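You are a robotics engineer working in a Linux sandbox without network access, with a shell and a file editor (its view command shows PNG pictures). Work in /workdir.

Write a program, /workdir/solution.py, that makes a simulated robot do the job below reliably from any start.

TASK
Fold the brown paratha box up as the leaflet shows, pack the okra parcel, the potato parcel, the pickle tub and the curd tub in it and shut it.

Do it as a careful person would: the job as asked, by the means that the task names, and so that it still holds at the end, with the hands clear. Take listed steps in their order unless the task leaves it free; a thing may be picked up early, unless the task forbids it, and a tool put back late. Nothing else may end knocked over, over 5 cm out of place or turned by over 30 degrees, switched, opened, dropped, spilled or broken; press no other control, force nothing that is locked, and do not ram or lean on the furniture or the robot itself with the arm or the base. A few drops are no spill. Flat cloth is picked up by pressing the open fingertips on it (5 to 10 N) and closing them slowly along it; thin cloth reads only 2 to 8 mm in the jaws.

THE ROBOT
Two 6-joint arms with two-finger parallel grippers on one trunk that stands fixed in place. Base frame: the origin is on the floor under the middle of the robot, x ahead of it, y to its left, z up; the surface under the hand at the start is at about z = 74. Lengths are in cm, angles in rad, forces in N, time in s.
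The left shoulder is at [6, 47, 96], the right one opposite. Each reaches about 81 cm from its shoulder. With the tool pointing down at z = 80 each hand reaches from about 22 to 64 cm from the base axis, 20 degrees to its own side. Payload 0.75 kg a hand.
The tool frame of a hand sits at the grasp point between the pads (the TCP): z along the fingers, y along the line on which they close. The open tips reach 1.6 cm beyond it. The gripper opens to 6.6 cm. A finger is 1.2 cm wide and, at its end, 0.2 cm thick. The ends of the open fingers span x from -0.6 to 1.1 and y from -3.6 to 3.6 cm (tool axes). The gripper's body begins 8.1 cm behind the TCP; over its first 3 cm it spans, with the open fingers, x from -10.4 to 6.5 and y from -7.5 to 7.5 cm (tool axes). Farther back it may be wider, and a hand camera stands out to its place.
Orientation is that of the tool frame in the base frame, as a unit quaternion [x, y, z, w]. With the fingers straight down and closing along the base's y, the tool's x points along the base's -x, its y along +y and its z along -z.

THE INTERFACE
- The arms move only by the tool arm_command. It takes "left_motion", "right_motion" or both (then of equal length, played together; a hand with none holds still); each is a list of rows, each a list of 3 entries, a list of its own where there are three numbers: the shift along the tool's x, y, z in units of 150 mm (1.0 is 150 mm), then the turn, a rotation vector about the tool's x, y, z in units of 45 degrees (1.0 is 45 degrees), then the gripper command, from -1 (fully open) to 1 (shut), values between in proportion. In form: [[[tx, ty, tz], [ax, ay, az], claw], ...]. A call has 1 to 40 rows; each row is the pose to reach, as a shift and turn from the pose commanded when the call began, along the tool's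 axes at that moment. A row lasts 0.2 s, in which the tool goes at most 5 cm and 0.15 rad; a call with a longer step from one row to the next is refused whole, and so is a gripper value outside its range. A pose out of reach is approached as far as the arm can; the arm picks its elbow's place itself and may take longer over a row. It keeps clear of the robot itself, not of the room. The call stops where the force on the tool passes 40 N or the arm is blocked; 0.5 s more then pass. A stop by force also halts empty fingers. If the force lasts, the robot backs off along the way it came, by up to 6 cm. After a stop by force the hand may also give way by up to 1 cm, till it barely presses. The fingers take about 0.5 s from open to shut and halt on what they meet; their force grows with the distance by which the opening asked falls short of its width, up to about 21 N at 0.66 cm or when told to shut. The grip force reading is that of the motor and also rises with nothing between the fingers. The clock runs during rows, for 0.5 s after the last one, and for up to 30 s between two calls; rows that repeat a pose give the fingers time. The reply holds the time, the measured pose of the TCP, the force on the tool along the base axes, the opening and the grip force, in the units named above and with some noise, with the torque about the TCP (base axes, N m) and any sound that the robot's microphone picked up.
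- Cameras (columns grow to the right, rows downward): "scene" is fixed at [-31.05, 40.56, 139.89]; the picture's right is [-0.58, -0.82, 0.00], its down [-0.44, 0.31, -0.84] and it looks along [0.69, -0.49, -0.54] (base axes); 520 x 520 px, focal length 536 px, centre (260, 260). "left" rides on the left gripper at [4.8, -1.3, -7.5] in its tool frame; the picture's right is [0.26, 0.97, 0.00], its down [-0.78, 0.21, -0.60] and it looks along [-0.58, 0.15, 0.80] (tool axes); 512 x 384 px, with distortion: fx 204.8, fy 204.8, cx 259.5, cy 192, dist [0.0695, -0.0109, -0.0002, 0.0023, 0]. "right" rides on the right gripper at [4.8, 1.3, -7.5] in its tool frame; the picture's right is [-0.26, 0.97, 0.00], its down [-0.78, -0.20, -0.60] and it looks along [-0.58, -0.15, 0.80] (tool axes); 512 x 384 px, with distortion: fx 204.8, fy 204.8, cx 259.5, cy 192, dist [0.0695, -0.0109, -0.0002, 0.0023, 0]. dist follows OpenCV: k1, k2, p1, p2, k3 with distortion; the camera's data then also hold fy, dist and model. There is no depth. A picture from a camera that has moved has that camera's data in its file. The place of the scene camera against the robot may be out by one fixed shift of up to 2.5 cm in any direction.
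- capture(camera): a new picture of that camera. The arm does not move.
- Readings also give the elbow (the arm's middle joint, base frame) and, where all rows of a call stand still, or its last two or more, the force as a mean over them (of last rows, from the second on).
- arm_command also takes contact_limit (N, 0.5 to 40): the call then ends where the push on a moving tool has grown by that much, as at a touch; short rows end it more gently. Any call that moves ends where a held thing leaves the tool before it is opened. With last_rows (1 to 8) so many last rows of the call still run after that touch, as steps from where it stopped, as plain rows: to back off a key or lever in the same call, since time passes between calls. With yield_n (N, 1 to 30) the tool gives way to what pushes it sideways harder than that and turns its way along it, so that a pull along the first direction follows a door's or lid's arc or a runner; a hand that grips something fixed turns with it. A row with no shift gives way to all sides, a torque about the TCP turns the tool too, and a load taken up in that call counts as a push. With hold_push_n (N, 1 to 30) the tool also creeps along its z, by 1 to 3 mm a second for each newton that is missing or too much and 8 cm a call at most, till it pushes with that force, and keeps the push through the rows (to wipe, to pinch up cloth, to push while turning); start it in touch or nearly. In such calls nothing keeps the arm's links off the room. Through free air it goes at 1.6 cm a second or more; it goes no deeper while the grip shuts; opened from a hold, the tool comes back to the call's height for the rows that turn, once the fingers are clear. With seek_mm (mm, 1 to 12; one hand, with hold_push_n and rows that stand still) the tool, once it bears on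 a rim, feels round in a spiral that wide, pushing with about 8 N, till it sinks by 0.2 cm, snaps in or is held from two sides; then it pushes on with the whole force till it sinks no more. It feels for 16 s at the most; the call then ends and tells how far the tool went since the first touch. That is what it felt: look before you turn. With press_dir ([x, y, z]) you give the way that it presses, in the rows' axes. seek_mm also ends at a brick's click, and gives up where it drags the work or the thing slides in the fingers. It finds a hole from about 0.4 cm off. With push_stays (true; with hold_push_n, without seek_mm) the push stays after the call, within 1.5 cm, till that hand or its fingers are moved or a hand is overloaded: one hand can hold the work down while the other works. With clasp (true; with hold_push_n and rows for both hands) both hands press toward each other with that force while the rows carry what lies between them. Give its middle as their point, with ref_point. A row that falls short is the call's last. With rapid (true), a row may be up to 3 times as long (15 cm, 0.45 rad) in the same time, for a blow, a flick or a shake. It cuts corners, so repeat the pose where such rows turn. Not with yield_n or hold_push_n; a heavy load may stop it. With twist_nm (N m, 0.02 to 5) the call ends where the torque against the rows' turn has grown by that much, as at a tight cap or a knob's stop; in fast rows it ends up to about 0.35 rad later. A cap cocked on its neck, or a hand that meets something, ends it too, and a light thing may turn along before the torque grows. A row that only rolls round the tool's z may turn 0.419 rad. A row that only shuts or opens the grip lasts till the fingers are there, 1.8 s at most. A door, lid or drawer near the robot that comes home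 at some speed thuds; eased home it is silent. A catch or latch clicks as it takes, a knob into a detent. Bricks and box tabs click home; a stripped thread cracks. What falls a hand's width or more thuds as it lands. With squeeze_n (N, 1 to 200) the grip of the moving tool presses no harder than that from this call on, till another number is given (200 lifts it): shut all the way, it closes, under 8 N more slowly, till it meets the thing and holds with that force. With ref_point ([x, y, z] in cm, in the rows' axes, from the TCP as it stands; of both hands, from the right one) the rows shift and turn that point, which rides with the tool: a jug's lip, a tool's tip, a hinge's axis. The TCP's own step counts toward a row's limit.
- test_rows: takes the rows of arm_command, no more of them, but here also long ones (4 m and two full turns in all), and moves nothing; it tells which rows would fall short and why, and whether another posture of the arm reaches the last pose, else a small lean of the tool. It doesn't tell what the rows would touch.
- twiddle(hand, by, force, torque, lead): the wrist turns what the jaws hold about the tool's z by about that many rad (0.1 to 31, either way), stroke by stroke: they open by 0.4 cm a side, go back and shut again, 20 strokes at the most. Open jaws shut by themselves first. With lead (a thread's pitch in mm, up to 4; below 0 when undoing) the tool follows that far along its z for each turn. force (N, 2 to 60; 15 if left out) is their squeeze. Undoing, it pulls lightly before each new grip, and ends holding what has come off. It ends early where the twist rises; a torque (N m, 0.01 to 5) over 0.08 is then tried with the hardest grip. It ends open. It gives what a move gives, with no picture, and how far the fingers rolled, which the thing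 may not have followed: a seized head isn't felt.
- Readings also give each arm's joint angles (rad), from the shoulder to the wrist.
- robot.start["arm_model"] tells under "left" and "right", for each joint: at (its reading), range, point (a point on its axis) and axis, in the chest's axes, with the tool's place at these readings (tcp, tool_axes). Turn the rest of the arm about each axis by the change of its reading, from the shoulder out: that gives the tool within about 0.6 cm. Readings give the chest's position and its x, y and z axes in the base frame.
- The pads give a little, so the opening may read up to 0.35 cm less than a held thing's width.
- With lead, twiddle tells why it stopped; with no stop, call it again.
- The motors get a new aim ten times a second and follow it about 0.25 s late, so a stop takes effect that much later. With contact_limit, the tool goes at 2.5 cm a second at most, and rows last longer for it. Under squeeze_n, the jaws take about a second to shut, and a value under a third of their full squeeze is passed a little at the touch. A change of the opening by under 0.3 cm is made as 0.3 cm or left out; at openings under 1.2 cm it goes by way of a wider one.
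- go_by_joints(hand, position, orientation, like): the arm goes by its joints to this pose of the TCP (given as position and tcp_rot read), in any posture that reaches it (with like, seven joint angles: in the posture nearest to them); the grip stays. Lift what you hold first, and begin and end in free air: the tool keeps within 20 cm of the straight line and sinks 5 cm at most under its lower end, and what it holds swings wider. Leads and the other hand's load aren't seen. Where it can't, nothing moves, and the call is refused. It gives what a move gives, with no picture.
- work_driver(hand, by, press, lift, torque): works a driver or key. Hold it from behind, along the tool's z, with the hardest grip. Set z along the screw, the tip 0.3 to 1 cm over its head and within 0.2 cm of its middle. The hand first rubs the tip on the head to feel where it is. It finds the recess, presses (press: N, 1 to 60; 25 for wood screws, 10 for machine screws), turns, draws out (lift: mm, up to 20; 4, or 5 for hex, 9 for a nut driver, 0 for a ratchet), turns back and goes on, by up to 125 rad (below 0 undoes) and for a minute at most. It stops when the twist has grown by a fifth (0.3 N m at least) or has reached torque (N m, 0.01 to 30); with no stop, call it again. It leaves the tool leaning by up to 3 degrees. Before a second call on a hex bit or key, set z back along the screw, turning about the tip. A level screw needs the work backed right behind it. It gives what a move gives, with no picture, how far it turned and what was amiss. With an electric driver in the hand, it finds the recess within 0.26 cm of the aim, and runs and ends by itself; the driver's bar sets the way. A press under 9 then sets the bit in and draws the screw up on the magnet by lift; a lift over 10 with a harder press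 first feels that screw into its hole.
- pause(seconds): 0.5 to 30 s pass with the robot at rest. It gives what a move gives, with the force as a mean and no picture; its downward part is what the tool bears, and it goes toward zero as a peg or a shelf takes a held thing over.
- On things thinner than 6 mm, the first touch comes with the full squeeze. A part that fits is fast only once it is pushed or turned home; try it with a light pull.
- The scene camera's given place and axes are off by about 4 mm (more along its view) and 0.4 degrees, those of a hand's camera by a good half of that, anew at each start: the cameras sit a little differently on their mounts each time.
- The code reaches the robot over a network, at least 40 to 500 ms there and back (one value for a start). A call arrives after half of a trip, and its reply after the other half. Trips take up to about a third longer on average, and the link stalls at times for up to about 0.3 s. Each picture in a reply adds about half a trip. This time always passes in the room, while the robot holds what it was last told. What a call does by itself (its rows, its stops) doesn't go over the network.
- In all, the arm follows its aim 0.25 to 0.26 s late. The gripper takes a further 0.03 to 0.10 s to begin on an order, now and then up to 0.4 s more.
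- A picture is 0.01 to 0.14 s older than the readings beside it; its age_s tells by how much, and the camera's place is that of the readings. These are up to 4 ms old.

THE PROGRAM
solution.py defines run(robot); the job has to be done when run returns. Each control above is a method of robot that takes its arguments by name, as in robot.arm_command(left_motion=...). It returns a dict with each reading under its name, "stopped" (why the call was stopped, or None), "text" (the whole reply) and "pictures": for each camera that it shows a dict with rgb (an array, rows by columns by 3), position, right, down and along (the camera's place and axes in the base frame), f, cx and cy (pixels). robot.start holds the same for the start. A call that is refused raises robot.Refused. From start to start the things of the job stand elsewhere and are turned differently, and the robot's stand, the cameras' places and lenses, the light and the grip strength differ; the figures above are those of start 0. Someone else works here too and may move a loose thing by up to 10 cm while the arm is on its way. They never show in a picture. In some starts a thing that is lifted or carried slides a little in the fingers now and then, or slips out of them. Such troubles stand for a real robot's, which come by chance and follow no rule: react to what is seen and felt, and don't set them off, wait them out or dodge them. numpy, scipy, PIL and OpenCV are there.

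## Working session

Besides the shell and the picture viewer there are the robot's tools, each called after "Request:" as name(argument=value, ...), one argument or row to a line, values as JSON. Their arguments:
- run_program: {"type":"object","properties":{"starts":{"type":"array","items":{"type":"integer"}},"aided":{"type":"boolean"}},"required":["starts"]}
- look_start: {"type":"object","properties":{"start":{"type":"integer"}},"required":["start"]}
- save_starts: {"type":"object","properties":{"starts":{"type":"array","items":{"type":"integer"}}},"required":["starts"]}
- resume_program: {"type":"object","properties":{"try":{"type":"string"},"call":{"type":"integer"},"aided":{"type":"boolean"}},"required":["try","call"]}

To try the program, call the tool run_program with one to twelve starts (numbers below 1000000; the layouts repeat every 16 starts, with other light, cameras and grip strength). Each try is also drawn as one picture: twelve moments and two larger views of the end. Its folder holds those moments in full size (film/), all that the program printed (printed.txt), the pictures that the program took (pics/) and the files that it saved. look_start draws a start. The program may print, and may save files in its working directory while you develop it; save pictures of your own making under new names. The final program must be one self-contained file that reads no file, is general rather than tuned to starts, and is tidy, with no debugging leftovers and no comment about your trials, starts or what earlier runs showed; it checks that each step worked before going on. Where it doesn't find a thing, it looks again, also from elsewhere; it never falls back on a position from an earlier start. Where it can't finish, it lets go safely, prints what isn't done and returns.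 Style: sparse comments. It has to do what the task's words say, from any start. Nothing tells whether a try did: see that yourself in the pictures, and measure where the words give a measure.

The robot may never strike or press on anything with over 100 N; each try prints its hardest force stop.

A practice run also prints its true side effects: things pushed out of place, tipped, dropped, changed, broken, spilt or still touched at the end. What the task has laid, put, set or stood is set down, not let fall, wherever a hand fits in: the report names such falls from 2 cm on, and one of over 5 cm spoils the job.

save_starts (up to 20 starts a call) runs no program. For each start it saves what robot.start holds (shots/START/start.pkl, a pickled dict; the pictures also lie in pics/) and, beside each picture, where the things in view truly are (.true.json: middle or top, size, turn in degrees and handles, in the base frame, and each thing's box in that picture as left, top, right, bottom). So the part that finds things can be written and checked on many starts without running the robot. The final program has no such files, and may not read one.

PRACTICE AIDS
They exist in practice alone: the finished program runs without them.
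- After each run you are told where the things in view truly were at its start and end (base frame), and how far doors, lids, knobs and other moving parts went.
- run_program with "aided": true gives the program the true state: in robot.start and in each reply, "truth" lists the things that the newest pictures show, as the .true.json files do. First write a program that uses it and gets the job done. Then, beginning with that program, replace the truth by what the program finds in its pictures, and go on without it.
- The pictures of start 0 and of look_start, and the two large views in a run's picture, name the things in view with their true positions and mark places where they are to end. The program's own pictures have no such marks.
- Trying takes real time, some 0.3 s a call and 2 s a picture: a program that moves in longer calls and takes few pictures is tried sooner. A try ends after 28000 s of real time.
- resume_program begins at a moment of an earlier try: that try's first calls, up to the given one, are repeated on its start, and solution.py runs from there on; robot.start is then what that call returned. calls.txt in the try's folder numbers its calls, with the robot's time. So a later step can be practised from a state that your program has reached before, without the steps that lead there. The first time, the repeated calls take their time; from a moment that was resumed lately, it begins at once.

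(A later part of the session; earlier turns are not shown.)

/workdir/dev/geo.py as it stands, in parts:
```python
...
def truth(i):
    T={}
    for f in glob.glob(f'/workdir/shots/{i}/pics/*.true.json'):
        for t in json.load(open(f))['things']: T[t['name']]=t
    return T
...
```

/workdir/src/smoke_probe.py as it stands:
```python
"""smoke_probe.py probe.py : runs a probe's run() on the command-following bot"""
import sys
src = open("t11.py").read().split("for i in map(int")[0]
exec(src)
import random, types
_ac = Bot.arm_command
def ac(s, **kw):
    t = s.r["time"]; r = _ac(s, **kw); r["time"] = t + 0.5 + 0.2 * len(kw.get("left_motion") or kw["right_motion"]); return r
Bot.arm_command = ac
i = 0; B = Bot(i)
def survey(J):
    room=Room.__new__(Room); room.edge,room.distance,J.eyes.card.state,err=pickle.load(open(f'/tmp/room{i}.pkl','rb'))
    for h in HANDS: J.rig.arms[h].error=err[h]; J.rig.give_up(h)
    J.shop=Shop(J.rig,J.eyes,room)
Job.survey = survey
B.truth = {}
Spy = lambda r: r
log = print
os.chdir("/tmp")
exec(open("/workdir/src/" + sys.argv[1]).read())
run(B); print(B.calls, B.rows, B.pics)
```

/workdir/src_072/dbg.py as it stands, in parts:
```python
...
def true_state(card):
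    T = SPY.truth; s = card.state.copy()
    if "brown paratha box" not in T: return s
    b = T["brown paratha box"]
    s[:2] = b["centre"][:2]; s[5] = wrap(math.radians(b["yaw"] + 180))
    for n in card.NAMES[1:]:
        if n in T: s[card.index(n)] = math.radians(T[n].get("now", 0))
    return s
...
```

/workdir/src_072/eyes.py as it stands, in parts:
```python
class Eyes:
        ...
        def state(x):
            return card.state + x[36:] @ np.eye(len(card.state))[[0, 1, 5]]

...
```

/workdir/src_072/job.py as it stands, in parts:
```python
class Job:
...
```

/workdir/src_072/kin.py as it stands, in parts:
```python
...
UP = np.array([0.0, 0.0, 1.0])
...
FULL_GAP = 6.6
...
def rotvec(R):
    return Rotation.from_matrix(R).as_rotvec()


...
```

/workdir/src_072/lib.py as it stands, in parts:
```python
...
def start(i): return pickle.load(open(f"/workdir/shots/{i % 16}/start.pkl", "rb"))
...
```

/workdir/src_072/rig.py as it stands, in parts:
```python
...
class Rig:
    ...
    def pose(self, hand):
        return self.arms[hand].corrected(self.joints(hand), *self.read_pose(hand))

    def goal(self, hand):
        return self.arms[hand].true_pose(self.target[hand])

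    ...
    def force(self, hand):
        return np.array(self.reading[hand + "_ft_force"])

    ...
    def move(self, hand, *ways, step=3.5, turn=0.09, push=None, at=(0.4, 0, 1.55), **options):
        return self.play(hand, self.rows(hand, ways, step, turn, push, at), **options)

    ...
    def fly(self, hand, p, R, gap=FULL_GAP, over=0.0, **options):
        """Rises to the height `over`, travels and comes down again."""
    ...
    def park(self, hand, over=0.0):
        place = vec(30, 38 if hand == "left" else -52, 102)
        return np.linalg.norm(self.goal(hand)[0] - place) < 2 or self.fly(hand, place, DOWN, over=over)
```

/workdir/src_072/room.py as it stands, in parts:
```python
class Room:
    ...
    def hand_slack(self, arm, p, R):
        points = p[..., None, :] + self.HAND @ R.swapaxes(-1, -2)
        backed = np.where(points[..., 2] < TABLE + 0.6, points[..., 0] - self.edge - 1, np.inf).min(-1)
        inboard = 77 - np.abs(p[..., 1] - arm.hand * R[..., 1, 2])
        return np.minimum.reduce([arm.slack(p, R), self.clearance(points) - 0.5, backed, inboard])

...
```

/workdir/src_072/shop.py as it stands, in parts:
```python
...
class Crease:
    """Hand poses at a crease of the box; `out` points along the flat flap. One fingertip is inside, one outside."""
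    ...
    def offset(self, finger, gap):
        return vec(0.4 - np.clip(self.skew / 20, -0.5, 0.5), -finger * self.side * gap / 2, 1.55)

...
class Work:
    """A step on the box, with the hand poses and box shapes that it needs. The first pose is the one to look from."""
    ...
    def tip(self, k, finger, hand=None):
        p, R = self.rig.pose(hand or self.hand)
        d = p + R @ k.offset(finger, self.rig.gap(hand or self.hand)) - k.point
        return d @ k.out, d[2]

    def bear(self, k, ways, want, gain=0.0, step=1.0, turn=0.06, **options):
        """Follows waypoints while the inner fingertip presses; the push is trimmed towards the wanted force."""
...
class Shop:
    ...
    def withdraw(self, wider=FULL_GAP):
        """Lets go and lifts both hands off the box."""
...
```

View /workdir/v/m.png

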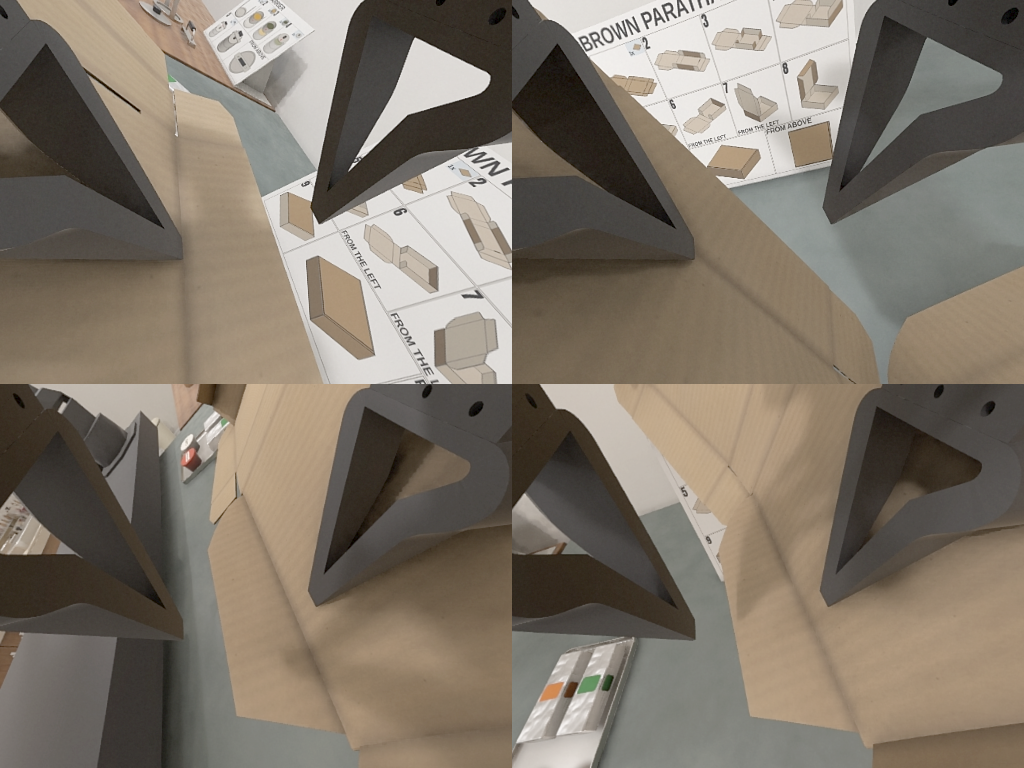

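```bash
cd /workdir/src; ./lg.py 068 15 604 608 rlw | cut -c1-150; ./lg.py 072 38 922 928 rlw | cut -c1-150;  ./lg.py 065 7 742 747 rlw | cut -c1-150; ./lg.py 065 11 569 574 llw | cut -c1-150; ./lg.py 065 6 624 629 llw | cut -c1-150; ./lg.py 065 13 809 814 rlw | cut -c1-150; grep -A14 "def release" ../src_065/works.py 2>/dev/null || grep -A14 "def release" src_065/works.py; grep -A14 "def release" ../src_068/works.py 2>/dev/null || grep -A14 "def release" src_068/works.py
```

```text
604 r5 -9.4,-26.4,2.6 e-0.1,-0.3,-0.2 F-4,-1,25 g5.24/3  | 41.4,-12.7 -7 rlw=62
605 r4 -8.9,-26.4,2.7 e-0.2,-0.3,-0.2 F-4,-1,23 g4.84/2  | 41.4,-12.7 -7 rlw=72
606 r4 -8.7,-26.4,2.7 e-0.6,-0.3,-0.2 F-10,-0,26 g4.36/3  | 41.4,-12.7 -7 rlw=80
BEND 606 to 79
607 r24 -9.4,-26.3,2.7 e-9.0,0.0,-12.8 F1,-1,4 g4.33/0 STOP1:held | 41.6,-12.7 -6 rlw=71
608 r24 -11.3,-26.0,15.5 e-0.2,-0.6,-0.1 F-4,-2,0 g6.47/0  | 52.1,-14.7 -6 28 rlw=38
922 r5 -10.1,-24.6,1.9 e0.2,-0.3,-0.3 F1,0,16 g5.02/0  | 36.7,-6.3 1 
923 r5 -9.6,-24.6,2.3 e0.2,-0.3,-0.3 F-2,-1,21 g4.89/0  | 36.7,-6.3 1 
924 r4 -9.1,-24.6,2.5 e0.1,-0.3,-0.4 F-5,-1,25 g4.78/0  | 36.7,-6.3 1 
925 r4 -8.5,-24.6,2.6 e0.2,-0.3,-0.5 F-3,-1,23 g4.26/0  | 36.7,-6.3 1 
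926 r4 -8.1,-24.7,2.6 e0.1,-0.3,-0.5 F-4,0,25 g4.21/0  | 36.7,-6.3 1 
BEND 926 to 78
927 r6 -8.8,-24.6,3.4 e0.1,-0.3,-0.3 F5,2,17 g6.37/0  | 36.7,-6.3 1 
928 r18 -11.5,-23.6,15.5 e-0.1,-0.2,-0.1 F-6,-2,0 g6.55/0  | 48.4,-7.0 2 35
742 r4 -7.1,-26.2,1.5 e-0.2,-0.1,-0.6 F-4,1,25 g1.68/0  | 46.0,-15.9 -12 rlw=128
743 r4 -6.9,-26.2,1.3 e-0.3,-0.1,-0.5 F-4,-1,28 g1.07/0  | 46.0,-15.9 -12 rlw=139
744 r4 -6.8,-26.3,1.2 e-0.2,-0.1,-0.5 F-3,1,26 g0.69/0  | 46.0,-15.9 -12 rlw=154
745 r4 -6.8,-26.3,1.1 e-0.3,-0.1,-0.4 F-6,0,28 g0.64/15  | 46.0,-15.9 -12 rlw=155
746 r4 -6.8,-26.3,1.1 e-0.5,-0.1,-0.3 F-7,-1,30 g0.64/15  | 46.0,-15.9 -12 rlw=155
BEND 746 to 175
747 r26 -9.7,-25.9,18.1 e-0.3,-0.9,-0.4 F-4,-2,-2 g6.52/0  | 54.1,-18.9 -12 62 rlw=88
569 r4 6.7,-24.8,1.9 e-0.2,-0.2,-0.4 F4,-2,25 g2.32/0  | 47.5,-6.4 -35 llw=121
570 r4 6.5,-24.7,1.7 e-0.2,-0.2,-0.4 F2,-2,25 g1.65/0  | 47.4,-6.4 -35 llw=131
571 r4 6.4,-24.7,1.5 e-0.1,-0.2,-0.4 F1,-4,28 g1.19/0  | 47.4,-6.4 -35 llw=142
572 r4 6.2,-24.7,1.3 e-0.1,-0.2,-0.3 F3,-2,30 g0.86/0  | 47.4,-6.4 -35 llw=153
573 r4 6.2,-24.7,1.3 e0.1,-0.2,-0.1 F3,-3,30 g0.7/17  | 47.4,-6.4 -35 llw=157
BEND 573 to 175
574 r25 9.6,-24.2,18.9 e0.1,-0.2,0.3 F1,4,-1 g6.53/0  | 41.9,-2.8 -38 60 llw=87
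624 r4 5.5,-25.0,1.9 e-0.4,-0.1,-0.5 F2,0,27 g2.58/0  | 42.1,-2.9 -20 llw=128
625 r4 5.2,-25.0,1.6 e-0.3,-0.2,-0.5 F5,1,23 g1.88/0  | 42.1,-3.0 -20 llw=140
626 r4 5.1,-25.0,1.5 e-0.2,-0.2,-0.4 F3,-1,29 g1.48/0  | 42.1,-3.0 -20 llw=150
627 r4 5.0,-25.0,1.2 e-0.2,-0.2,-0.4 F5,-1,28 g0.92/0  | 42.1,-3.0 -20 llw=162
628 r4 4.9,-25.0,1.2 e-0.1,-0.2,-0.2 F5,-1,27 g0.76/27  | 42.1,-3.0 -20 llw=164
BEND 628 to 175
629 r25 8.0,-24.7,18.6 e-0.4,0.0,0.1 F2,4,-2 g6.5/0  | 35.0,-0.3 -21 61 llw=93
809 r4 -4.0,-25.5,1.7 e-0.1,-0.1,-0.3 F-5,-0,27 g1.66/0  | 43.2,-11.2 -16 rlw=156
810 r4 -3.7,-25.5,1.5 e-0.3,-0.2,-0.3 F-7,-1,26 g1.06/0  | 43.0,-11.2 -16 rlw=166
811 r4 -3.5,-25.5,1.3 e-0.5,-0.2,-0.1 F-6,-2,31 g0.53/6  | 42.9,-11.2 -16 rlw=172
BEND 811 to 175
812 r27 -3.6,-25.5,1.5 e-4.2,-0.2,-17.1 F-0,-0,0 g0.54/10 STOP2:force | 42.8,-11.2 -16 1 rlw=172
BALK 812 [' File "solution.py", line 998, in carry_out', ' work.do(*option)', ' ~~~~~~~^^^^^^^^^', ' File "solution.py", line 1073, in do']
813 r3 -3.9,-25.5,1.8 e-0.3,0.0,0.3 F-2,-1,10 g1.9/0  | 42.8,-11.2 -16 rlw=152
814 r6 -4.1,-25.0,11.4 e-0.3,-0.3,-0.3 F1,0,-3 g2.08/2  | 45.7,-12.9 -16 15 rlw=148
PLAN 814 fold the right lid wing here (0, 0) slack 0.8 room 2.6
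    def release(self, k, away):
        """Lifts the inner fingertip off the card before it opens, so that the box stays where it is."""
        rig, hand = self.rig, self.hand
        along, fingers, gap = self.tip(k, -1)[0], rig.pose(hand)[1][:, 2], rig.gap(hand)
        lean, height = math.degrees(math.atan2(fingers @ k.out, -fingers[2])), 0.9 if gap < 1.6 else 0.45
        ways = [k.pose(-1, along, height, lean, gap, rig.opening[hand])] * 2
        ways += [k.pose(-1, along, height, lean, wider) for wider in np.arange(FULL_GAP, min(gap + 0.6, 6.5), -0.8)[::-1]]
        ways += [k.pose(-1, along, 1.0, max(0, min(lean, self.rest() - 80)), FULL_GAP),
                 k.pose(-1, along + 0.3, 8 + 0.6 * self.load()[1], 0, FULL_GAP), away]
        self.move(*ways)

    def take(self, k, rest):
        """Sets the fingers astride the flap; tells how far inside the one stands and how deep the other has the edge."""
        rig, hand = self.rig, self.hand
        (out, depth), (overhang, rim) = flap_edge(self.width, rest), self.load()grep: src_065/works.py: No such file or directory
```

```bash
cd /workdir/src; cat > probes/hook.py <<'EOF'

import json
def lifted():
    b = SPY.truth.get("brown paratha box", {})
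    now = lambda n: abs(SPY.truth.get(n, {}).get("now", 0))
    return max(10 * (b.get("centre", (0, 0, 74.1))[2] - 74.1), b.get("tilt", 0) or 0, now("back wall"), now("lid"))
def trial(w, rnd, out_file):
    rig, hand, card = w.rig, w.hand, w.card
    if "brown paratha box" in SPY.truth: card.state[[0, 1, 5]] = true_state(card)[[0, 1, 5]]
    for _ in range(30):
        panel, s, skew = rnd.choice(("lid", "lid", "floor")), w.s, rnd.choice((0, 0, 0, 20, -20))
        k = Crease(card, (-2.5 * s, -22 if panel == "lid" else -4), (s, 0), s, skew)
        if min(w.shop.room.hand_slack(rig.arms[hand], *k.pose(-1, 0, 0.2, l, g)[:2]) for l, g in ((-10, 6.6), (48, 4), (48, 6.6))) > 0.8: break
    else: return False
    F = rnd.choice((18, 26, 33)); act = rnd.choice(("none", "out", "in", "stroke", "stroke", "open", "open", "stroke+open", "stroke+open"))
    L = rnd.choice((3, 10, 20, 34, 48)) if act in ("none", "out", "in") else rnd.choice((30, 48, 48))
    L0, g0 = (3, 6.2) if "stroke" in act else (L, 4.2)
    rec = dict(call=SPY.calls, panel=panel, s=s, skew=skew, F=F, act=act, L=L); w.trim = np.zeros(3)
    if np.linalg.norm(rig.goal(hand)[0] - k.point) > 9 or np.linalg.norm(rotvec(rig.goal(hand)[1].T @ k.pose(-1, 0, 0, L0, g0)[1])) > 1.2: w.shop.fly(hand, *k.pose(-1, 0, 3, L0, g0))
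    w.move(k.pose(-1, 0, 2.5, L0, g0), k.pose(-1, 0, 0.5, L0, g0), turn=0.14, squeeze_n=200)
    ok, hs, Fs = True, [], []
    def press(ways, push, **o):
        done = w.bear(k, ways, push, **o); hs.append(round(w.tip(k, -1)[1], 3)); Fs.append(rig.force(hand).round().tolist()); return done
    for f in (6, 14): ok = ok and press([k.pose(-1, 0, 0.17, L0, g0)] * 2, -f * UP)
    if act in ("none", "open"): ok = ok and press([k.pose(-1, 0, 0.17, L, g0)] * 3, -F * UP)
    if act in ("out", "in"): ok = ok and press([k.pose(-1, 0, 0.17, L, g0)] + [k.pose(-1, 0.9 if act == "out" else -0.9, 0.17, L, g0)], -F * UP + 8 * k.out * (1 if act == "out" else -1), step=0.25)
    if "stroke" in act: ok = ok and press([k.pose(-1, 0, 0.17, l, g) for l, g in zip(np.linspace(3, L, 15), np.linspace(6.2, 4.2, 15))], -F * UP - 4 * k.out)
    along, gap = w.tip(k, -1)[0], rig.gap(hand)
    if "open" in act: ok = ok and press([k.pose(-1, along, 0.17, L, g) for g in np.arange(FULL_GAP, gap, -0.4)[::-1]], -(F - 8) * UP)
    gap = rig.gap(hand)
    rig.move(hand, k.pose(-1, along, 1.0, L, gap), k.pose(-1, along, 2.6, L, gap))
    rec.update(ok=ok, hs=hs, Fs=Fs, up=lifted())
    if rec["up"] > 1.5:
        for n in range(3):
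            rig.move(hand, k.pose(-1, along, 0.6, L, gap), k.pose(-1, along, 0.6, 0, gap))
            rig.move(hand, *[k.pose(1, along + gap, 0.17, -l, gap) for l in (0, 4, 8, 12, 16)], push=-(8 + 6 * n) * UP, at=k.offset(1, gap))
            rig.move(hand, k.pose(1, along + gap, 2.6, -10, gap))
            rec["strip"] = n + 1
            if lifted() < 1.5: break
        rec["after"] = lifted()
    print(json.dumps(rec, default=float), file=out_file)
    return rec.get("after", 0) < 1.5

def run(robot):
    global SPY
    SPY = Spy(robot); job = SPY.job = Job(SPY)
    job.survey(); shop, rig = job.shop, job.rig
    rnd = random.Random(int(1000 * robot.start["right_position"][0]))
    rig.park("left", shop.over)
    w = Work(shop); w.s = -1
    out_file = open("hooks.txt", "w", buffering=1)
    bad = 0
    while rig.reading["time"] < 640 and bad < 6:
        if rig.reading["time"] > 380 and w.s < 0 and not bad: w.s = 1
        try:
            if not trial(w, rnd, out_file): bad += 1; w.s = -w.s
        except Balked:
            shop.withdraw()
    log("END")
EOF
./mk.sh kin.py rig.py see.py eyes.py room.py shop.py works.py items.py pack.py job.py dbg.py probes/hook.py; python3 smoke_probe.py probes/hook.py; tail -2 /tmp/hooks.txt; wc -l /tmp/hooks.txt; python3 p2.py | head -20
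```

```text
END
120 552 0
{"call": 108, "panel": "floor", "s": -1, "skew": 20, "F": 18, "act": "stroke+open", "L": 30, "ok": true, "hs": [0.17, 0.17, 0.17, 0.17], "Fs": [[0, 0, 20], [0, 0, 20], [0, 0, 20], [0, 0, 20]], "up": 0.0}
{"call": 114, "panel": "floor", "s": -1, "skew": 20, "F": 33, "act": "stroke+open", "L": 48, "ok": true, "hs": [0.17, 0.17, 0.17, 0.17], "Fs": [[0, 0, 20], [0, 0, 20], [0, 0, 20], [0, 0, 20]], "up": 0.0}
21 /tmp/hooks.txt
[('okra parcel', [4.4, 12.5, 2.4]), ('potato parcel', [4.4, 12.5, 2.4]), ('pickle tub', [5.0, 5.0, 2.8]), ('curd tub', [5.0, 5.0, 2.8]), ('order tray', [15.0, 25.0, 1.3])]
0 0 okr [44 25] 0 y56 pot [40 20] 0 pic [54 19] 0 cur [50 13] 0 | box [30.2, -18.8] -37 | tray [[46.1, 19.8]]
0 16 okr [44 25] 0 y56 pot [40 20] 0 pic [54 19] 0 cur [50 13] 0 | box [30.2, -18.8] -37 | tray [[46.1, 19.8]]
1 1 okr [46 9] 0 y133 pot [41 14] 0 pic [37 0] 0 cur [32 6] 0 | box [32.5, -30.1] 6 | tray [[40.3, 8.3]]
1 17 okr [46 9] 0 y133 pot [41 14] 0 pic [37 0] 0 cur [32 6] 0 | box [32.5, -30.1] 6 | tray [[40.3, 8.3]]
2 2 okr [44 1] 0 y99 pot [43 8] 0 pic [32 -1] 0 cur [31 6] 0 | box [34.7, -37.1] 3 | tray [[38.9, 3.9]]
2 18 okr [44 1] 0 y99 pot [43 8] 0 pic [32 -1] 0 cur [31 6] 0 | box [34.7, -37.1] 3 | tray [[38.9, 3.9]]
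3 3 okr [37 2] 0 y24 pot [43 4] 0 pic [32 13] 0 cur [38 16] 0 | box [36.4, -29.6] 14 | tray [[38.1, 7.3]]
3 19 okr [37 2] 0 y24 pot [43 4] 0 pic [32 13] 0 cur [38 16] 0 | box [36.3, -29.7] 14 | tray [[38.1, 7.3]]
4 4 okr [64 14] 18 y148 pot [58 18] 0 pic [58 4] 0 cur [51 8] 0 | box [43.6, -25.6] -5 | tray [[58.4, 12.2]]
4 20 okr [64 14] 18 y148 pot [58 18] 0 pic [58 4] 0 cur [51 8] 0 | box [43.6, -25.6] -5 | tray [[58.4, 12.2]]
4 36 okr [64 14] 18 y148 pot [58 18] 0 pic [58 4] 0 cur [51 8] 0 | box [43.6, -25.6] -5 | tray []
4 52 okr [64 14] 18 y148 pot [58 18] 0 pic [58 4] 0 cur [51 8] 0 | box [43.6, -25.6] -5 | tray [[58.4, 12.2]]
5 5 okr [58 10] 11 y136 pot [53 14] 0 pic [50 1] 0 cur [44 6] 0 | box [49.7, -27.2] 9 | tray [[52.2, 8.6]]
5 21 okr [58 10] 11 y136 pot [53 14] 0 pic [50 1] 0 cur [44 6] 0 | box [49.7, -27.2] 9 | tray [[52.2, 8.6]]
5 37 okr [58 10] 11 y136 pot [53 14] 0 pic [50 1] 0 cur [44 6] 0 | box [49.7, -27.2] 9 | tray [[52.2, 8.6]]
5 53 okr [58 10] 11 y136 pot [53 14] 0 pic [50 1] 0 cur [44 6] 0 | box [49.7, -27.2] 9 | tray []
6 6 okr [45 31] 0 y42 pot [40 26] 0 pic [53 22] 0 cur [48 17] 0 | box [38.6, -13.0] -7 | tray [[45.5, 25.0]]
6 22 okr [45 31] 0 y42 pot [40 26] 0 pic [53 22] 0 cur [48 17] 0 | box [38.6, -13.0] -7 | tray [[45.5, 25.0]]
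7 7 okr [49 15] 0 y179 pot [42 15] 0 pic [49 3] 0 cur [42 3] 0 | box [33.8, -26.0] -25 | tray [[45.2, 10.5]]
```

```bash
cd /workdir/src; python3 p2.py | sed -E 's/okr.*\| box/box/' | awk '$2<16' | cut -c1-40 | tr '\n' ';'; sed -i 's/for _ in range(30):/for _ in range(120):/' probes/hook.py; ./mk.sh kin.py rig.py see.py eyes.py room.py shop.py works.py items.py pack.py job.py dbg.py probes/hook.py; python3 smoke_probe.py probes/hook.py; wc -l /tmp/hooks.txt
```

```text
0 0 box [30.2, -18.8] -37 | tray [[46.1,;1 1 box [32.5, -30.1] 6 | tray [[40.3, 8;2 2 box [34.7, -37.1] 3 | tray [[38.9, 3;3 3 box [36.4, -29.6] 14 | tray [[38.1, ;4 4 box [43.6, -25.6] -5 | tray [[58.4, ;5 5 box [49.7, -27.2] 9 | tray [[52.2, 8;6 6 box [38.6, -13.0] -7 | tray [[45.5, ;7 7 box [33.8, -26.0] -25 | tray [[45.2,;8 8 box [42.5, -11.5] -16 | tray [[51.7,;9 9 box [27.0, -28.3] -13 | tray [[45.6,;10 10 box [33.2, -27.6] -28 | tray [[45.;11 11 box [41.9, -17.5] 1 | tray [];12 12 box [27.9, -9.9] -16 | tray [[36.5;13 13 box [39.3, -15.7] 10 | tray [[40.0;14 14 box [33.2, -23.1] 8 | tray [[45.9,;15 15 box [35.1, -20.5] 5 | tray [[44.0,;END
482 2014 0
87 /tmp/hooks.txt
```

Request:
run_program(
  starts=[3,4,6,8,11,13,15,19,20,22,27,29],
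  aided=true,
)

```text
start 3: the program ran to its end; ended at 387 s after 236 calls; force stops 1, the hardest at 40 N; side effects: none; picture: runs/076_start3/film.png
truly, at the start (base frame, cm): brown paratha box middle [36.4, -29.6, 74.1], turned -166.0 degrees; okra parcel middle [37.1, 1.5, 75.6], turned 24.0 degrees; brown paratha box inside top [36.4, -29.8, 74.2], turned -166.0 degrees; potato parcel middle [43.2, 4.3, 75.6], turned 26.0 degrees; pickle tub middle [31.7, 12.6, 75.8], turned 25.0 degrees; curd tub middle [38.3, 15.6, 75.8], turned 25.0 degrees; order tray middle [38.1, 7.3, 74.6], turned 25.0 degrees; brown paratha box back wall middle [39.3, -41.9, 74.1], turned to -0.0 degrees (shut 90.0, open 0.0); brown paratha box left side middle [48.2, -26.8, 74.1], turned to 0.0 degrees (shut 90.0, open 0.0); brown paratha box right side middle [24.5, -32.5, 74.1], turned to 0.0 degrees (shut 90.0, open 0.0); brown paratha box front wall middle [33.4, -17.4, 74.1], turned to -0.0 degrees (shut 90.0, open 0.0); brown paratha box left back ear middle [51.1, -38.9, 74.1], turned to 0.0 degrees (shut 90.0, open 0.0); brown paratha box wall top middle [32.7, -14.7, 74.1], turned to -0.0 degrees (shut 90.0, open 0.0); brown paratha box right back ear middle [27.4, -44.6, 74.1], turned to 0.0 degrees (shut 90.0, open 0.0); brown paratha box inner wall middle [32.1, -11.9, 74.1], turned to 0.0 degrees (shut 90.0, open 0.0); brown paratha box left front ear middle [45.2, -14.5, 74.1], turned to -0.0 degrees (shut 90.0, open 0.0)
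truly, at the end (base frame, cm): brown paratha box middle [26.2, -31.7, 74.1], turned -172.0 degrees; okra parcel middle [37.1, 1.5, 75.6], turned 24.0 degrees; brown paratha box inside top [26.2, -31.8, 74.2], turned -172.0 degrees; potato parcel middle [43.2, 4.3, 75.6], turned 26.0 degrees; pickle tub middle [31.7, 12.6, 75.8], turned 25.0 degrees; curd tub middle [38.3, 15.6, 75.8], turned 25.0 degrees; brown paratha box lid middle [29.8, -56.2, 74.1], turned to 0.0 degrees (shut 90.0, open 0.0); brown paratha box back wall middle [28.0, -44.1, 74.1], turned to -0.0 degrees (shut 90.0, open 0.0); brown paratha box left lid wing middle [41.1, -55.0, 74.1], turned to 1.3 degrees (shut 90.0, open 0.0); brown paratha box left back ear middle [40.1, -42.3, 74.1], turned to 0.8 degrees (shut 90.0, open 0.0); brown paratha box right lid wing middle [18.6, -58.2, 74.1], turned to 0.4 degrees (shut 90.0, open 0.0); brown paratha box lid flap middle [31.5, -67.9, 74.1], turned to 0.3 degrees (shut 90.0, open 0.0); brown paratha box right back ear middle [16.0, -45.8, 74.1], turned to 0.7 degrees (shut 90.0, open 0.0); brown paratha box left side middle [38.3, -29.9, 74.1], turned to 0.2 degrees (shut 90.0, open 0.0); brown paratha box right side middle [14.1, -33.5, 74.1], turned to 0.3 degrees (shut 90.0, open 0.0); brown paratha box front wall middle [24.4, -19.3, 74.1], turned to 0.3 degrees (shut 90.0, open 0.0)
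truly, parts that move: brown paratha box back wall turns from 90 (shut) to 0 (open) degrees: -0 at the start, -3.9 to 3.6 on the way, -0 at the end; brown paratha box left side turns from 90 (shut) to 0 (open) degrees: 0 at the start, 0 to 0.3 on the way, 0.2 at the end; brown paratha box right side turns from 90 (shut) to 0 (open) degrees: 0 at the start, 0 to 0.3 on the way, 0.3 at the end; brown paratha box front wall turns from 90 (shut) to 0 (open) degrees: -0 at the start, -2.5 to 1.4 on the way, 0.3 at the end; brown paratha box left back ear turns from 90 (shut) to 0 (open) degrees: 0 at the start, 0 to 1.2 on the way, 0.8 at the end; brown paratha box wall top turns from 90 (shut) to 0 (open) degrees: -0 at the start, -0.5 to 0.3 on the way, 0.2 at the end; brown paratha box right back ear turns from 90 (shut) to 0 (open) degrees: 0 at the start, 0 to 1.2 on the way, 0.7 at the end; brown paratha box inner wall turns from 90 (shut) to 0 (open) degrees: 0 at the start, -0.3 to 0.3 on the way, 0.3 at the end

start 4: the program ran to its end; ended at 648 s after 306 calls; force stops 2, the hardest at 42 N; side effects: none; picture: runs/076_start4/film.png
truly, at the start (base frame, cm): brown paratha box middle [43.6, -25.6, 74.1], turned 175.0 degrees; okra parcel middle [63.8, 14.5, 75.6], turned 148.0 degrees; brown paratha box inside top [43.6, -25.7, 74.2], turned 175.0 degrees; potato parcel middle [58.0, 18.1, 75.6], turned 149.0 degrees; pickle tub middle [57.6, 3.9, 75.8], turned 149.0 degrees; curd tub middle [51.4, 7.7, 75.8], turned 149.0 degrees; brown paratha box right side middle [31.4, -24.5, 74.1], turned to 0.0 degrees (shut 90.0, open 0.0); brown paratha box right front ear middle [32.6, -11.9, 74.1], turned to -0.0 degrees (shut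 90.0, open 0.0); brown paratha box front wall middle [44.7, -13.1, 74.1], turned to -0.0 degrees (shut 90.0, open 0.0); brown paratha box wall top middle [45.0, -10.3, 74.1], turned to -0.0 degrees (shut 90.0, open 0.0); brown paratha box inner wall middle [45.2, -7.5, 74.1], turned to -0.0 degrees (shut 90.0, open 0.0); order tray middle [58.4, 12.2, 74.6], turned 149.0 degrees; brown paratha box right back ear middle [30.3, -37.0, 74.1], turned to 0.0 degrees (shut 90.0, open 0.0); brown paratha box back wall middle [42.5, -38.1, 74.1], turned to -0.0 degrees (shut 90.0, open 0.0); brown paratha box left side middle [55.8, -26.7, 74.1], turned to 0.0 degrees (shut 90.0, open 0.0); brown paratha box left front ear middle [56.9, -14.1, 74.1], turned to -0.0 degrees (shut 90.0, open 0.0)
truly, at the end (base frame, cm): brown paratha box middle [37.1, -26.8, 74.1], turned 172.0 degrees; okra parcel middle [63.8, 14.5, 75.6], turned 148.0 degrees; brown paratha box inside top [37.1, -27.0, 74.2], turned 172.0 degrees; potato parcel middle [58.0, 18.1, 75.6], turned 149.0 degrees; pickle tub middle [57.6, 3.9, 75.8], turned 149.0 degrees; curd tub middle [51.4, 7.7, 75.8], turned 149.0 degrees; brown paratha box back wall middle [35.4, -39.3, 74.1], turned to 0.1 degrees (shut 90.0, open 0.0); brown paratha box left side middle [49.2, -28.5, 74.1], turned to 0.8 degrees (shut 90.0, open 0.0); brown paratha box right side middle [25.0, -25.2, 74.1], turned to 0.4 degrees (shut 90.0, open 0.0); brown paratha box left back ear middle [47.5, -40.9, 74.2], turned to 0.9 degrees (shut 90.0, open 0.0); brown paratha box front wall middle [38.8, -14.4, 74.1], turned to 0.1 degrees (shut 90.0, open 0.0); brown paratha box right back ear middle [23.4, -37.6, 74.1], turned to 0.3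 degrees (shut 90.0, open 0.0); brown paratha box wall top middle [39.2, -11.6, 74.1], turned to -0.1 degrees (shut 90.0, open 0.0); brown paratha box left front ear middle [50.9, -15.9, 74.1], turned to 0.1 degrees (shut 90.0, open 0.0); brown paratha box right front ear middle [26.7, -12.7, 74.1], turned to 0.1 degrees (shut 90.0, open 0.0); brown paratha box inner wall middle [39.5, -8.8, 74.1], turned to -0.1 degrees (shut 90.0, open 0.0)
truly, parts that move: brown paratha box right side turns from 90 (shut) to 0 (open) degrees: 0 at the start, 0 to 1 on the way, 0.4 at the end; brown paratha box right front ear turns from 90 (shut) to 0 (open) degrees: -0 at the start, -0.1 to 1.2 on the way, 0.1 at the end; brown paratha box front wall turns from 90 (shut) to 0 (open) degrees: -0 at the start, -0.1 to 1.3 on the way, 0.1 at the end; brown paratha box wall top turns from 90 (shut) to 0 (open) degrees: -0 at the start, -0.1 to 0.2 on the way, -0.1 at the end; brown paratha box inner wall turns from 90 (shut) to 0 (open) degrees: -0 at the start, -0.1 to 0.1 on the way, -0.1 at the end; brown paratha box right back ear turns from 90 (shut) to 0 (open) degrees: 0 at the start, 0 to 1.1 on the way, 0.3 at the end; brown paratha box back wall turns from 90 (shut) to 0 (open) degrees: -0 at the start, -3.2 to 3.5 on the way, 0.1 at the end; brown paratha box left side turns from 90 (shut) to 0 (open) degrees: 0 at the start, 0 to 1.1 on the way, 0.8 at the end

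start 6: the program ran to its end; ended at 650 s after 399 calls; force stops 1, the hardest at 40 N; side effects: none; picture: runs/076_start6/film.png
truly, at the start (base frame, cm): brown paratha box middle [38.6, -13.0, 74.1], turned 173.0 degrees; okra parcel middle [44.7, 30.8, 75.6], turned -138.0 degrees; brown paratha box inside top [38.6, -13.2, 74.2], turned 173.0 degrees; potato parcel middle [39.7, 26.2, 75.6], turned -136.0 degrees; pickle tub middle [53.2, 21.9, 75.8], turned -137.0 degrees; curd tub middle [47.9, 17.0, 75.8], turned -137.0 degrees; order tray middle [45.5, 25.0, 74.6], turned -137.0 degrees; brown paratha box inner wall middle [40.8, 5.0, 74.1], turned to -0.0 degrees (shut 90.0, open 0.0); brown paratha box wall top middle [40.4, 2.3, 74.1], turned to -0.0 degrees (shut 90.0, open 0.0); brown paratha box right side middle [26.5, -11.6, 74.1], turned to 0.0 degrees (shut 90.0, open 0.0); brown paratha box front wall middle [40.1, -0.6, 74.1], turned to -0.0 degrees (shut 90.0, open 0.0); brown paratha box right front ear middle [28.0, 1.0, 74.1], turned to -0.0 degrees (shut 90.0, open 0.0); brown paratha box right back ear middle [25.0, -24.0, 74.1], turned to 0.0 degrees (shut 90.0, open 0.0); brown paratha box left front ear middle [52.2, -1.9, 74.1], turned to -0.0 degrees (shut 90.0, open 0.0); brown paratha box back wall middle [37.1, -25.5, 74.1], turned to -0.0 degrees (shut 90.0, open 0.0); brown paratha box left side middle [50.7, -14.5, 74.1], turned to 0.0 degrees (shut 90.0, open 0.0)
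truly, at the end (base frame, cm): brown paratha box middle [36.6, -13.2, 74.1], turned 174.0 degrees; okra parcel middle [44.7, 30.8, 75.6], turned -138.0 degrees; brown paratha box inside top [36.6, -13.3, 74.2], turned 174.0 degrees; potato parcel middle [39.7, 26.2, 75.6], turned -136.0 degrees; pickle tub middle [53.2, 21.9, 75.8], turned -137.0 degrees; curd tub middle [47.9, 17.0, 75.8], turned -137.0 degrees; brown paratha box lid middle [34.1, -37.8, 74.1], turned to -0.0 degrees (shut 90.0, open 0.0); brown paratha box back wall middle [35.3, -25.7, 74.1], turned to 0.0 degrees (shut 90.0, open 0.0); brown paratha box right lid wing middle [22.8, -37.1, 74.1], turned to 0.6 degrees (shut 90.0, open 0.0); brown paratha box left lid wing middle [45.3, -39.4, 74.1], turned to 1.0 degrees (shut 90.0, open 0.0); brown paratha box right back ear middle [23.2, -24.4, 74.2], turned to 0.6 degrees (shut 90.0, open 0.0); brown paratha box left back ear middle [47.4, -26.9, 74.1], turned to 0.2 degrees (shut 90.0, open 0.0); brown paratha box lid flap middle [32.9, -49.6, 74.1], turned to 1.2 degrees (shut 90.0, open 0.0); brown paratha box right side middle [24.5, -12.0, 74.1], turned to 1.0 degrees (shut 90.0, open 0.0); brown paratha box left side middle [48.8, -14.4, 74.1], turned to 0.2 degrees (shut 90.0, open 0.0); leaflet middle [64.3, -18.0, 87.3], turned -98.0 degrees
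truly, parts that move: brown paratha box inner wall turns from 90 (shut) to 0 (open) degrees: -0 at the start, -0 to -0 on the way, 0 at the end; brown paratha box wall top turns from 90 (shut) to 0 (open) degrees: -0 at the start, -0 to 0.1 on the way, 0.1 at the end; brown paratha box right side turns from 90 (shut) to 0 (open) degrees: 0 at the start, 0 to 1.3 on the way, 1 at the end; brown paratha box front wall turns from 90 (shut) to 0 (open) degrees: -0 at the start, -0 to 0.6 on the way, 0 at the end; brown paratha box right front ear turns from 90 (shut) to 0 (open) degrees: -0 at the start, -0 to 0.7 on the way, 0.6 at the end; brown paratha box right back ear turns from 90 (shut) to 0 (open) degrees: 0 at the start, 0 to 0.9 on the way, 0.6 at the end; brown paratha box left front ear turns from 90 (shut) to 0 (open) degrees: -0 at the start, -0 to 0.7 on the way, 0.6 at the end; brown paratha box back wall turns from 90 (shut) to 0 (open) degrees: -0 at the start, -3.1 to 0.1 on the way, 0 at the end

start 8: the program ran to its end; ended at 643 s after 379 calls; force stops 1, the hardest at 42 N; side effects: none; picture: runs/076_start8/film.png
truly, at the start (base frame, cm): brown paratha box middle [42.5, -11.5, 74.1], turned 164.0 degrees; okra parcel middle [57.1, 20.8, 75.7], turned 146.0 degrees; brown paratha box inside top [42.5, -11.6, 74.2], turned 164.0 degrees; potato parcel middle [51.4, 24.6, 75.7], turned 148.0 degrees; pickle tub middle [50.6, 10.4, 76.0], turned 147.0 degrees; curd tub middle [44.6, 14.4, 76.0], turned 147.0 degrees; brown paratha box right side middle [30.7, -8.2, 74.1], turned to 0.0 degrees (shut 90.0, open 0.0); brown paratha box right front ear middle [34.2, 3.9, 74.1], turned to -0.0 degrees (shut 90.0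, open 0.0); order tray middle [51.7, 18.7, 74.8], turned 147.0 degrees; brown paratha box right back ear middle [27.4, -20.3, 74.1], turned to 0.0 degrees (shut 90.0, open 0.0); brown paratha box front wall middle [45.9, 0.6, 74.1], turned to -0.0 degrees (shut 90.0, open 0.0); brown paratha box wall top middle [46.6, 3.3, 74.1], turned to -0.0 degrees (shut 90.0, open 0.0); brown paratha box inner wall middle [47.4, 6.0, 74.1], turned to -0.0 degrees (shut 90.0, open 0.0); brown paratha box back wall middle [39.1, -23.6, 74.1], turned to 0.0 degrees (shut 90.0, open 0.0); brown paratha box left side middle [54.3, -14.8, 74.1], turned to 0.0 degrees (shut 90.0, open 0.0); brown paratha box right lid wing middle [24.8, -32.7, 74.1], turned to 0.0 degrees (shut 90.0, open 0.0)
truly, at the end (base frame, cm): brown paratha box middle [40.5, -10.9, 74.1], turned 160.0 degrees; okra parcel middle [57.0, 21.4, 75.7], turned 144.0 degrees; brown paratha box inside top [40.5, -11.0, 74.2], turned 160.0 degrees; potato parcel middle [51.4, 25.2, 75.7], turned 146.0 degrees; pickle tub middle [50.1, 11.2, 76.0], turned 146.0 degrees; curd tub middle [44.2, 15.2, 76.0], turned 146.0 degrees; brown paratha box right side middle [29.1, -6.7, 74.1], turned to 0.3 degrees (shut 90.0, open 0.0); brown paratha box back wall middle [36.2, -22.7, 74.1], turned to 0.0 degrees (shut 90.0, open 0.0); brown paratha box right back ear middle [24.8, -18.4, 74.1], turned to 0.3 degrees (shut 90.0, open 0.0); brown paratha box left side middle [52.0, -15.1, 74.1], turned to 0.2 degrees (shut 90.0, open 0.0); brown paratha box front wall middle [44.9, 0.9, 74.1], turned to 0.0 degrees (shut 90.0, open 0.0); brown paratha box right front ear middle [33.5, 5.2, 74.1], turned to 0.3 degrees (shut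 90.0, open 0.0); brown paratha box left back ear middle [47.7, -26.8, 74.1], turned to 0.2 degrees (shut 90.0, open 0.0); brown paratha box wall top middle [45.9, 3.6, 74.1], turned to -0.0 degrees (shut 90.0, open 0.0); brown paratha box inner wall middle [46.8, 6.2, 74.1], turned to -0.0 degrees (shut 90.0, open 0.0); brown paratha box lid middle [32.0, -34.2, 74.1], turned to -0.0 degrees (shut 90.0, open 0.0)
truly, parts that move: brown paratha box right side turns from 90 (shut) to 0 (open) degrees: 0 at the start, 0 to 0.3 on the way, 0.3 at the end; brown paratha box right front ear turns from 90 (shut) to 0 (open) degrees: -0 at the start, -0 to 1.2 on the way, 0.3 at the end; brown paratha box right back ear turns from 90 (shut) to 0 (open) degrees: 0 at the start, 0 to 0.5 on the way, 0.3 at the end; brown paratha box front wall turns from 90 (shut) to 0 (open) degrees: -0 at the start, -9.8 to 1.3 on the way, 0 at the end; brown paratha box wall top turns from 90 (shut) to 0 (open) degrees: -0 at the start, -0.8 to 2 on the way, -0 at the end; brown paratha box inner wall turns from 90 (shut) to 0 (open) degrees: -0 at the start, -0.1 to 0.1 on the way, -0 at the end; brown paratha box back wall turns from 90 (shut) to 0 (open) degrees: 0 at the start, -4 to 0.2 on the way, 0 at the end; brown paratha box left side turns from 90 (shut) to 0 (open) degrees: 0 at the start, 0 to 0.2 on the way, 0.2 at the end

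start 11: the program ran to its end; ended at 646 s after 398 calls; force stops 2, the hardest at 47 N; side effects: none; picture: runs/076_start11/film.png
truly, at the start (base frame, cm): brown paratha box middle [41.9, -17.5, 74.1], turned -179.0 degrees; okra parcel middle [46.7, 21.5, 75.6], turned 119.0 degrees; brown paratha box inside top [41.9, -17.7, 74.2], turned -179.0 degrees; potato parcel middle [43.3, 27.4, 75.6], turned 121.0 degrees; pickle tub middle [36.1, 15.2, 75.8], turned 120.0 degrees; curd tub middle [32.5, 21.5, 75.8], turned 120.0 degrees; brown paratha box front wall middle [41.7, -5.0, 74.1], turned to -0.0 degrees (shut 90.0, open 0.0); brown paratha box wall top middle [41.6, -2.1, 74.1], turned to -0.0 degrees (shut 90.0, open 0.0); brown paratha box right side middle [29.7, -17.7, 74.1], turned to 0.0 degrees (shut 90.0, open 0.0); brown paratha box right front ear middle [29.5, -5.1, 74.1], turned to -0.0 degrees (shut 90.0, open 0.0); brown paratha box inner wall middle [41.6, 0.7, 74.1], turned to -0.0 degrees (shut 90.0, open 0.0); brown paratha box left side middle [54.1, -17.4, 74.1], turned to 0.0 degrees (shut 90.0, open 0.0); brown paratha box left front ear middle [53.8, -4.7, 74.1], turned to -0.0 degrees (shut 90.0, open 0.0); brown paratha box back wall middle [42.1, -30.1, 74.1], turned to -0.0 degrees (shut 90.0, open 0.0); brown paratha box right back ear middle [29.9, -30.2, 74.1], turned to 0.0 degrees (shut 90.0, open 0.0); brown paratha box left back ear middle [54.2, -29.9, 74.1], turned to 0.0 degrees (shut 90.0, open 0.0)
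truly, at the end (base frame, cm): brown paratha box middle [33.5, -20.0, 74.1], turned -179.0 degrees; okra parcel middle [46.7, 21.5, 75.6], turned 119.0 degrees; brown paratha box inside top [33.5, -20.1, 74.2], turned -179.0 degrees; potato parcel middle [43.3, 27.4, 75.6], turned 121.0 degrees; pickle tub middle [36.1, 15.2, 75.8], turned 120.0 degrees; curd tub middle [32.5, 21.5, 75.8], turned 120.0 degrees; brown paratha box lid middle [33.7, -44.8, 74.1], turned to 0.1 degrees (shut 90.0, open 0.0); brown paratha box back wall middle [33.6, -32.6, 74.1], turned to -0.1 degrees (shut 90.0, open 0.0); brown paratha box left lid wing middle [45.1, -45.0, 74.1], turned to 0.9 degrees (shut 90.0, open 0.0); brown paratha box right lid wing middle [22.4, -45.3, 74.1], turned to 1.0 degrees (shut 90.0, open 0.0); brown paratha box left back ear middle [45.8, -32.4, 74.2], turned to 0.7 degrees (shut 90.0, open 0.0); brown paratha box lid flap middle [33.8, -56.6, 74.1], turned to 1.2 degrees (shut 90.0, open 0.0); brown paratha box right back ear middle [21.4, -32.6, 74.2], turned to 0.2 degrees (shut 90.0, open 0.0); brown paratha box left side middle [45.7, -19.9, 74.1], turned to 0.7 degrees (shut 90.0, open 0.0); brown paratha box right side middle [21.3, -20.1, 74.1], turned to 0.7 degrees (shut 90.0, open 0.0); order tray middle [40.8, 22.1, 74.6], turned 120.0 degrees
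truly, parts that move: brown paratha box front wall turns from 90 (shut) to 0 (open) degrees: -0 at the start, -0 to 0.8 on the way, 0.3 at the end; brown paratha box wall top turns from 90 (shut) to 0 (open) degrees: -0 at the start, -0 to 0.3 on the way, 0.2 at the end; brown paratha box right side turns from 90 (shut) to 0 (open) degrees: 0 at the start, 0 to 1.3 on the way, 0.7 at the end; brown paratha box right front ear turns from 90 (shut) to 0 (open) degrees: -0 at the start, -0 to 1.2 on the way, 1 at the end; brown paratha box inner wall turns from 90 (shut) to 0 (open) degrees: -0 at the start, -0 to 0.2 on the way, 0 at the end; brown paratha box left side turns from 90 (shut) to 0 (open) degrees: 0 at the start, 0 to 0.9 on the way, 0.7 at the end; brown paratha box left front ear turns from 90 (shut) to 0 (open) degrees: -0 at the start, -0 to 1 on the way, 0.8 at the end; brown paratha box back wall turns from 90 (shut) to 0 (open) degrees: -0 at the start, -3.2 to 3.4 on the way, -0.1 at the end

start 13: the program ran to its end; ended at 647 s after 360 calls; force stops 2, the hardest at 41 N; side effects: none; picture: runs/076_start13/film.png
truly, at the start (base frame, cm): brown paratha box middle [39.3, -15.7, 74.1], turned -170.0 degrees; okra parcel middle [36.0, 13.5, 75.7], turned -9.0 degrees; brown paratha box inside top [39.3, -15.8, 74.2], turned -170.0 degrees; potato parcel middle [42.7, 12.6, 75.7], turned -7.0 degrees; pickle tub middle [37.4, 25.7, 75.8], turned -8.0 degrees; curd tub middle [44.6, 24.8, 75.8], turned -8.0 degrees; brown paratha box right front ear middle [25.2, -5.2, 74.1], turned to -0.0 degrees (shut 90.0, open 0.0); brown paratha box front wall middle [37.2, -3.3, 74.1], turned to 0.1 degrees (shut 90.0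, open 0.0); brown paratha box right side middle [27.2, -17.7, 74.1], turned to -0.0 degrees (shut 90.0, open 0.0); brown paratha box wall top middle [36.7, -0.5, 74.1], turned to -0.1 degrees (shut 90.0, open 0.0); order tray middle [40.0, 17.8, 74.8], turned -8.0 degrees; brown paratha box inner wall middle [36.3, 2.3, 74.1], turned to -0.1 degrees (shut 90.0, open 0.0); brown paratha box left front ear middle [49.2, -1.2, 74.1], turned to -0.0 degrees (shut 90.0, open 0.0); brown paratha box right back ear middle [29.3, -30.0, 74.1], turned to -0.0 degrees (shut 90.0, open 0.0); brown paratha box left side middle [51.3, -13.7, 74.1], turned to 0.0 degrees (shut 90.0, open 0.0); brown paratha box back wall middle [41.4, -28.1, 74.1], turned to 0.0 degrees (shut 90.0, open 0.0)
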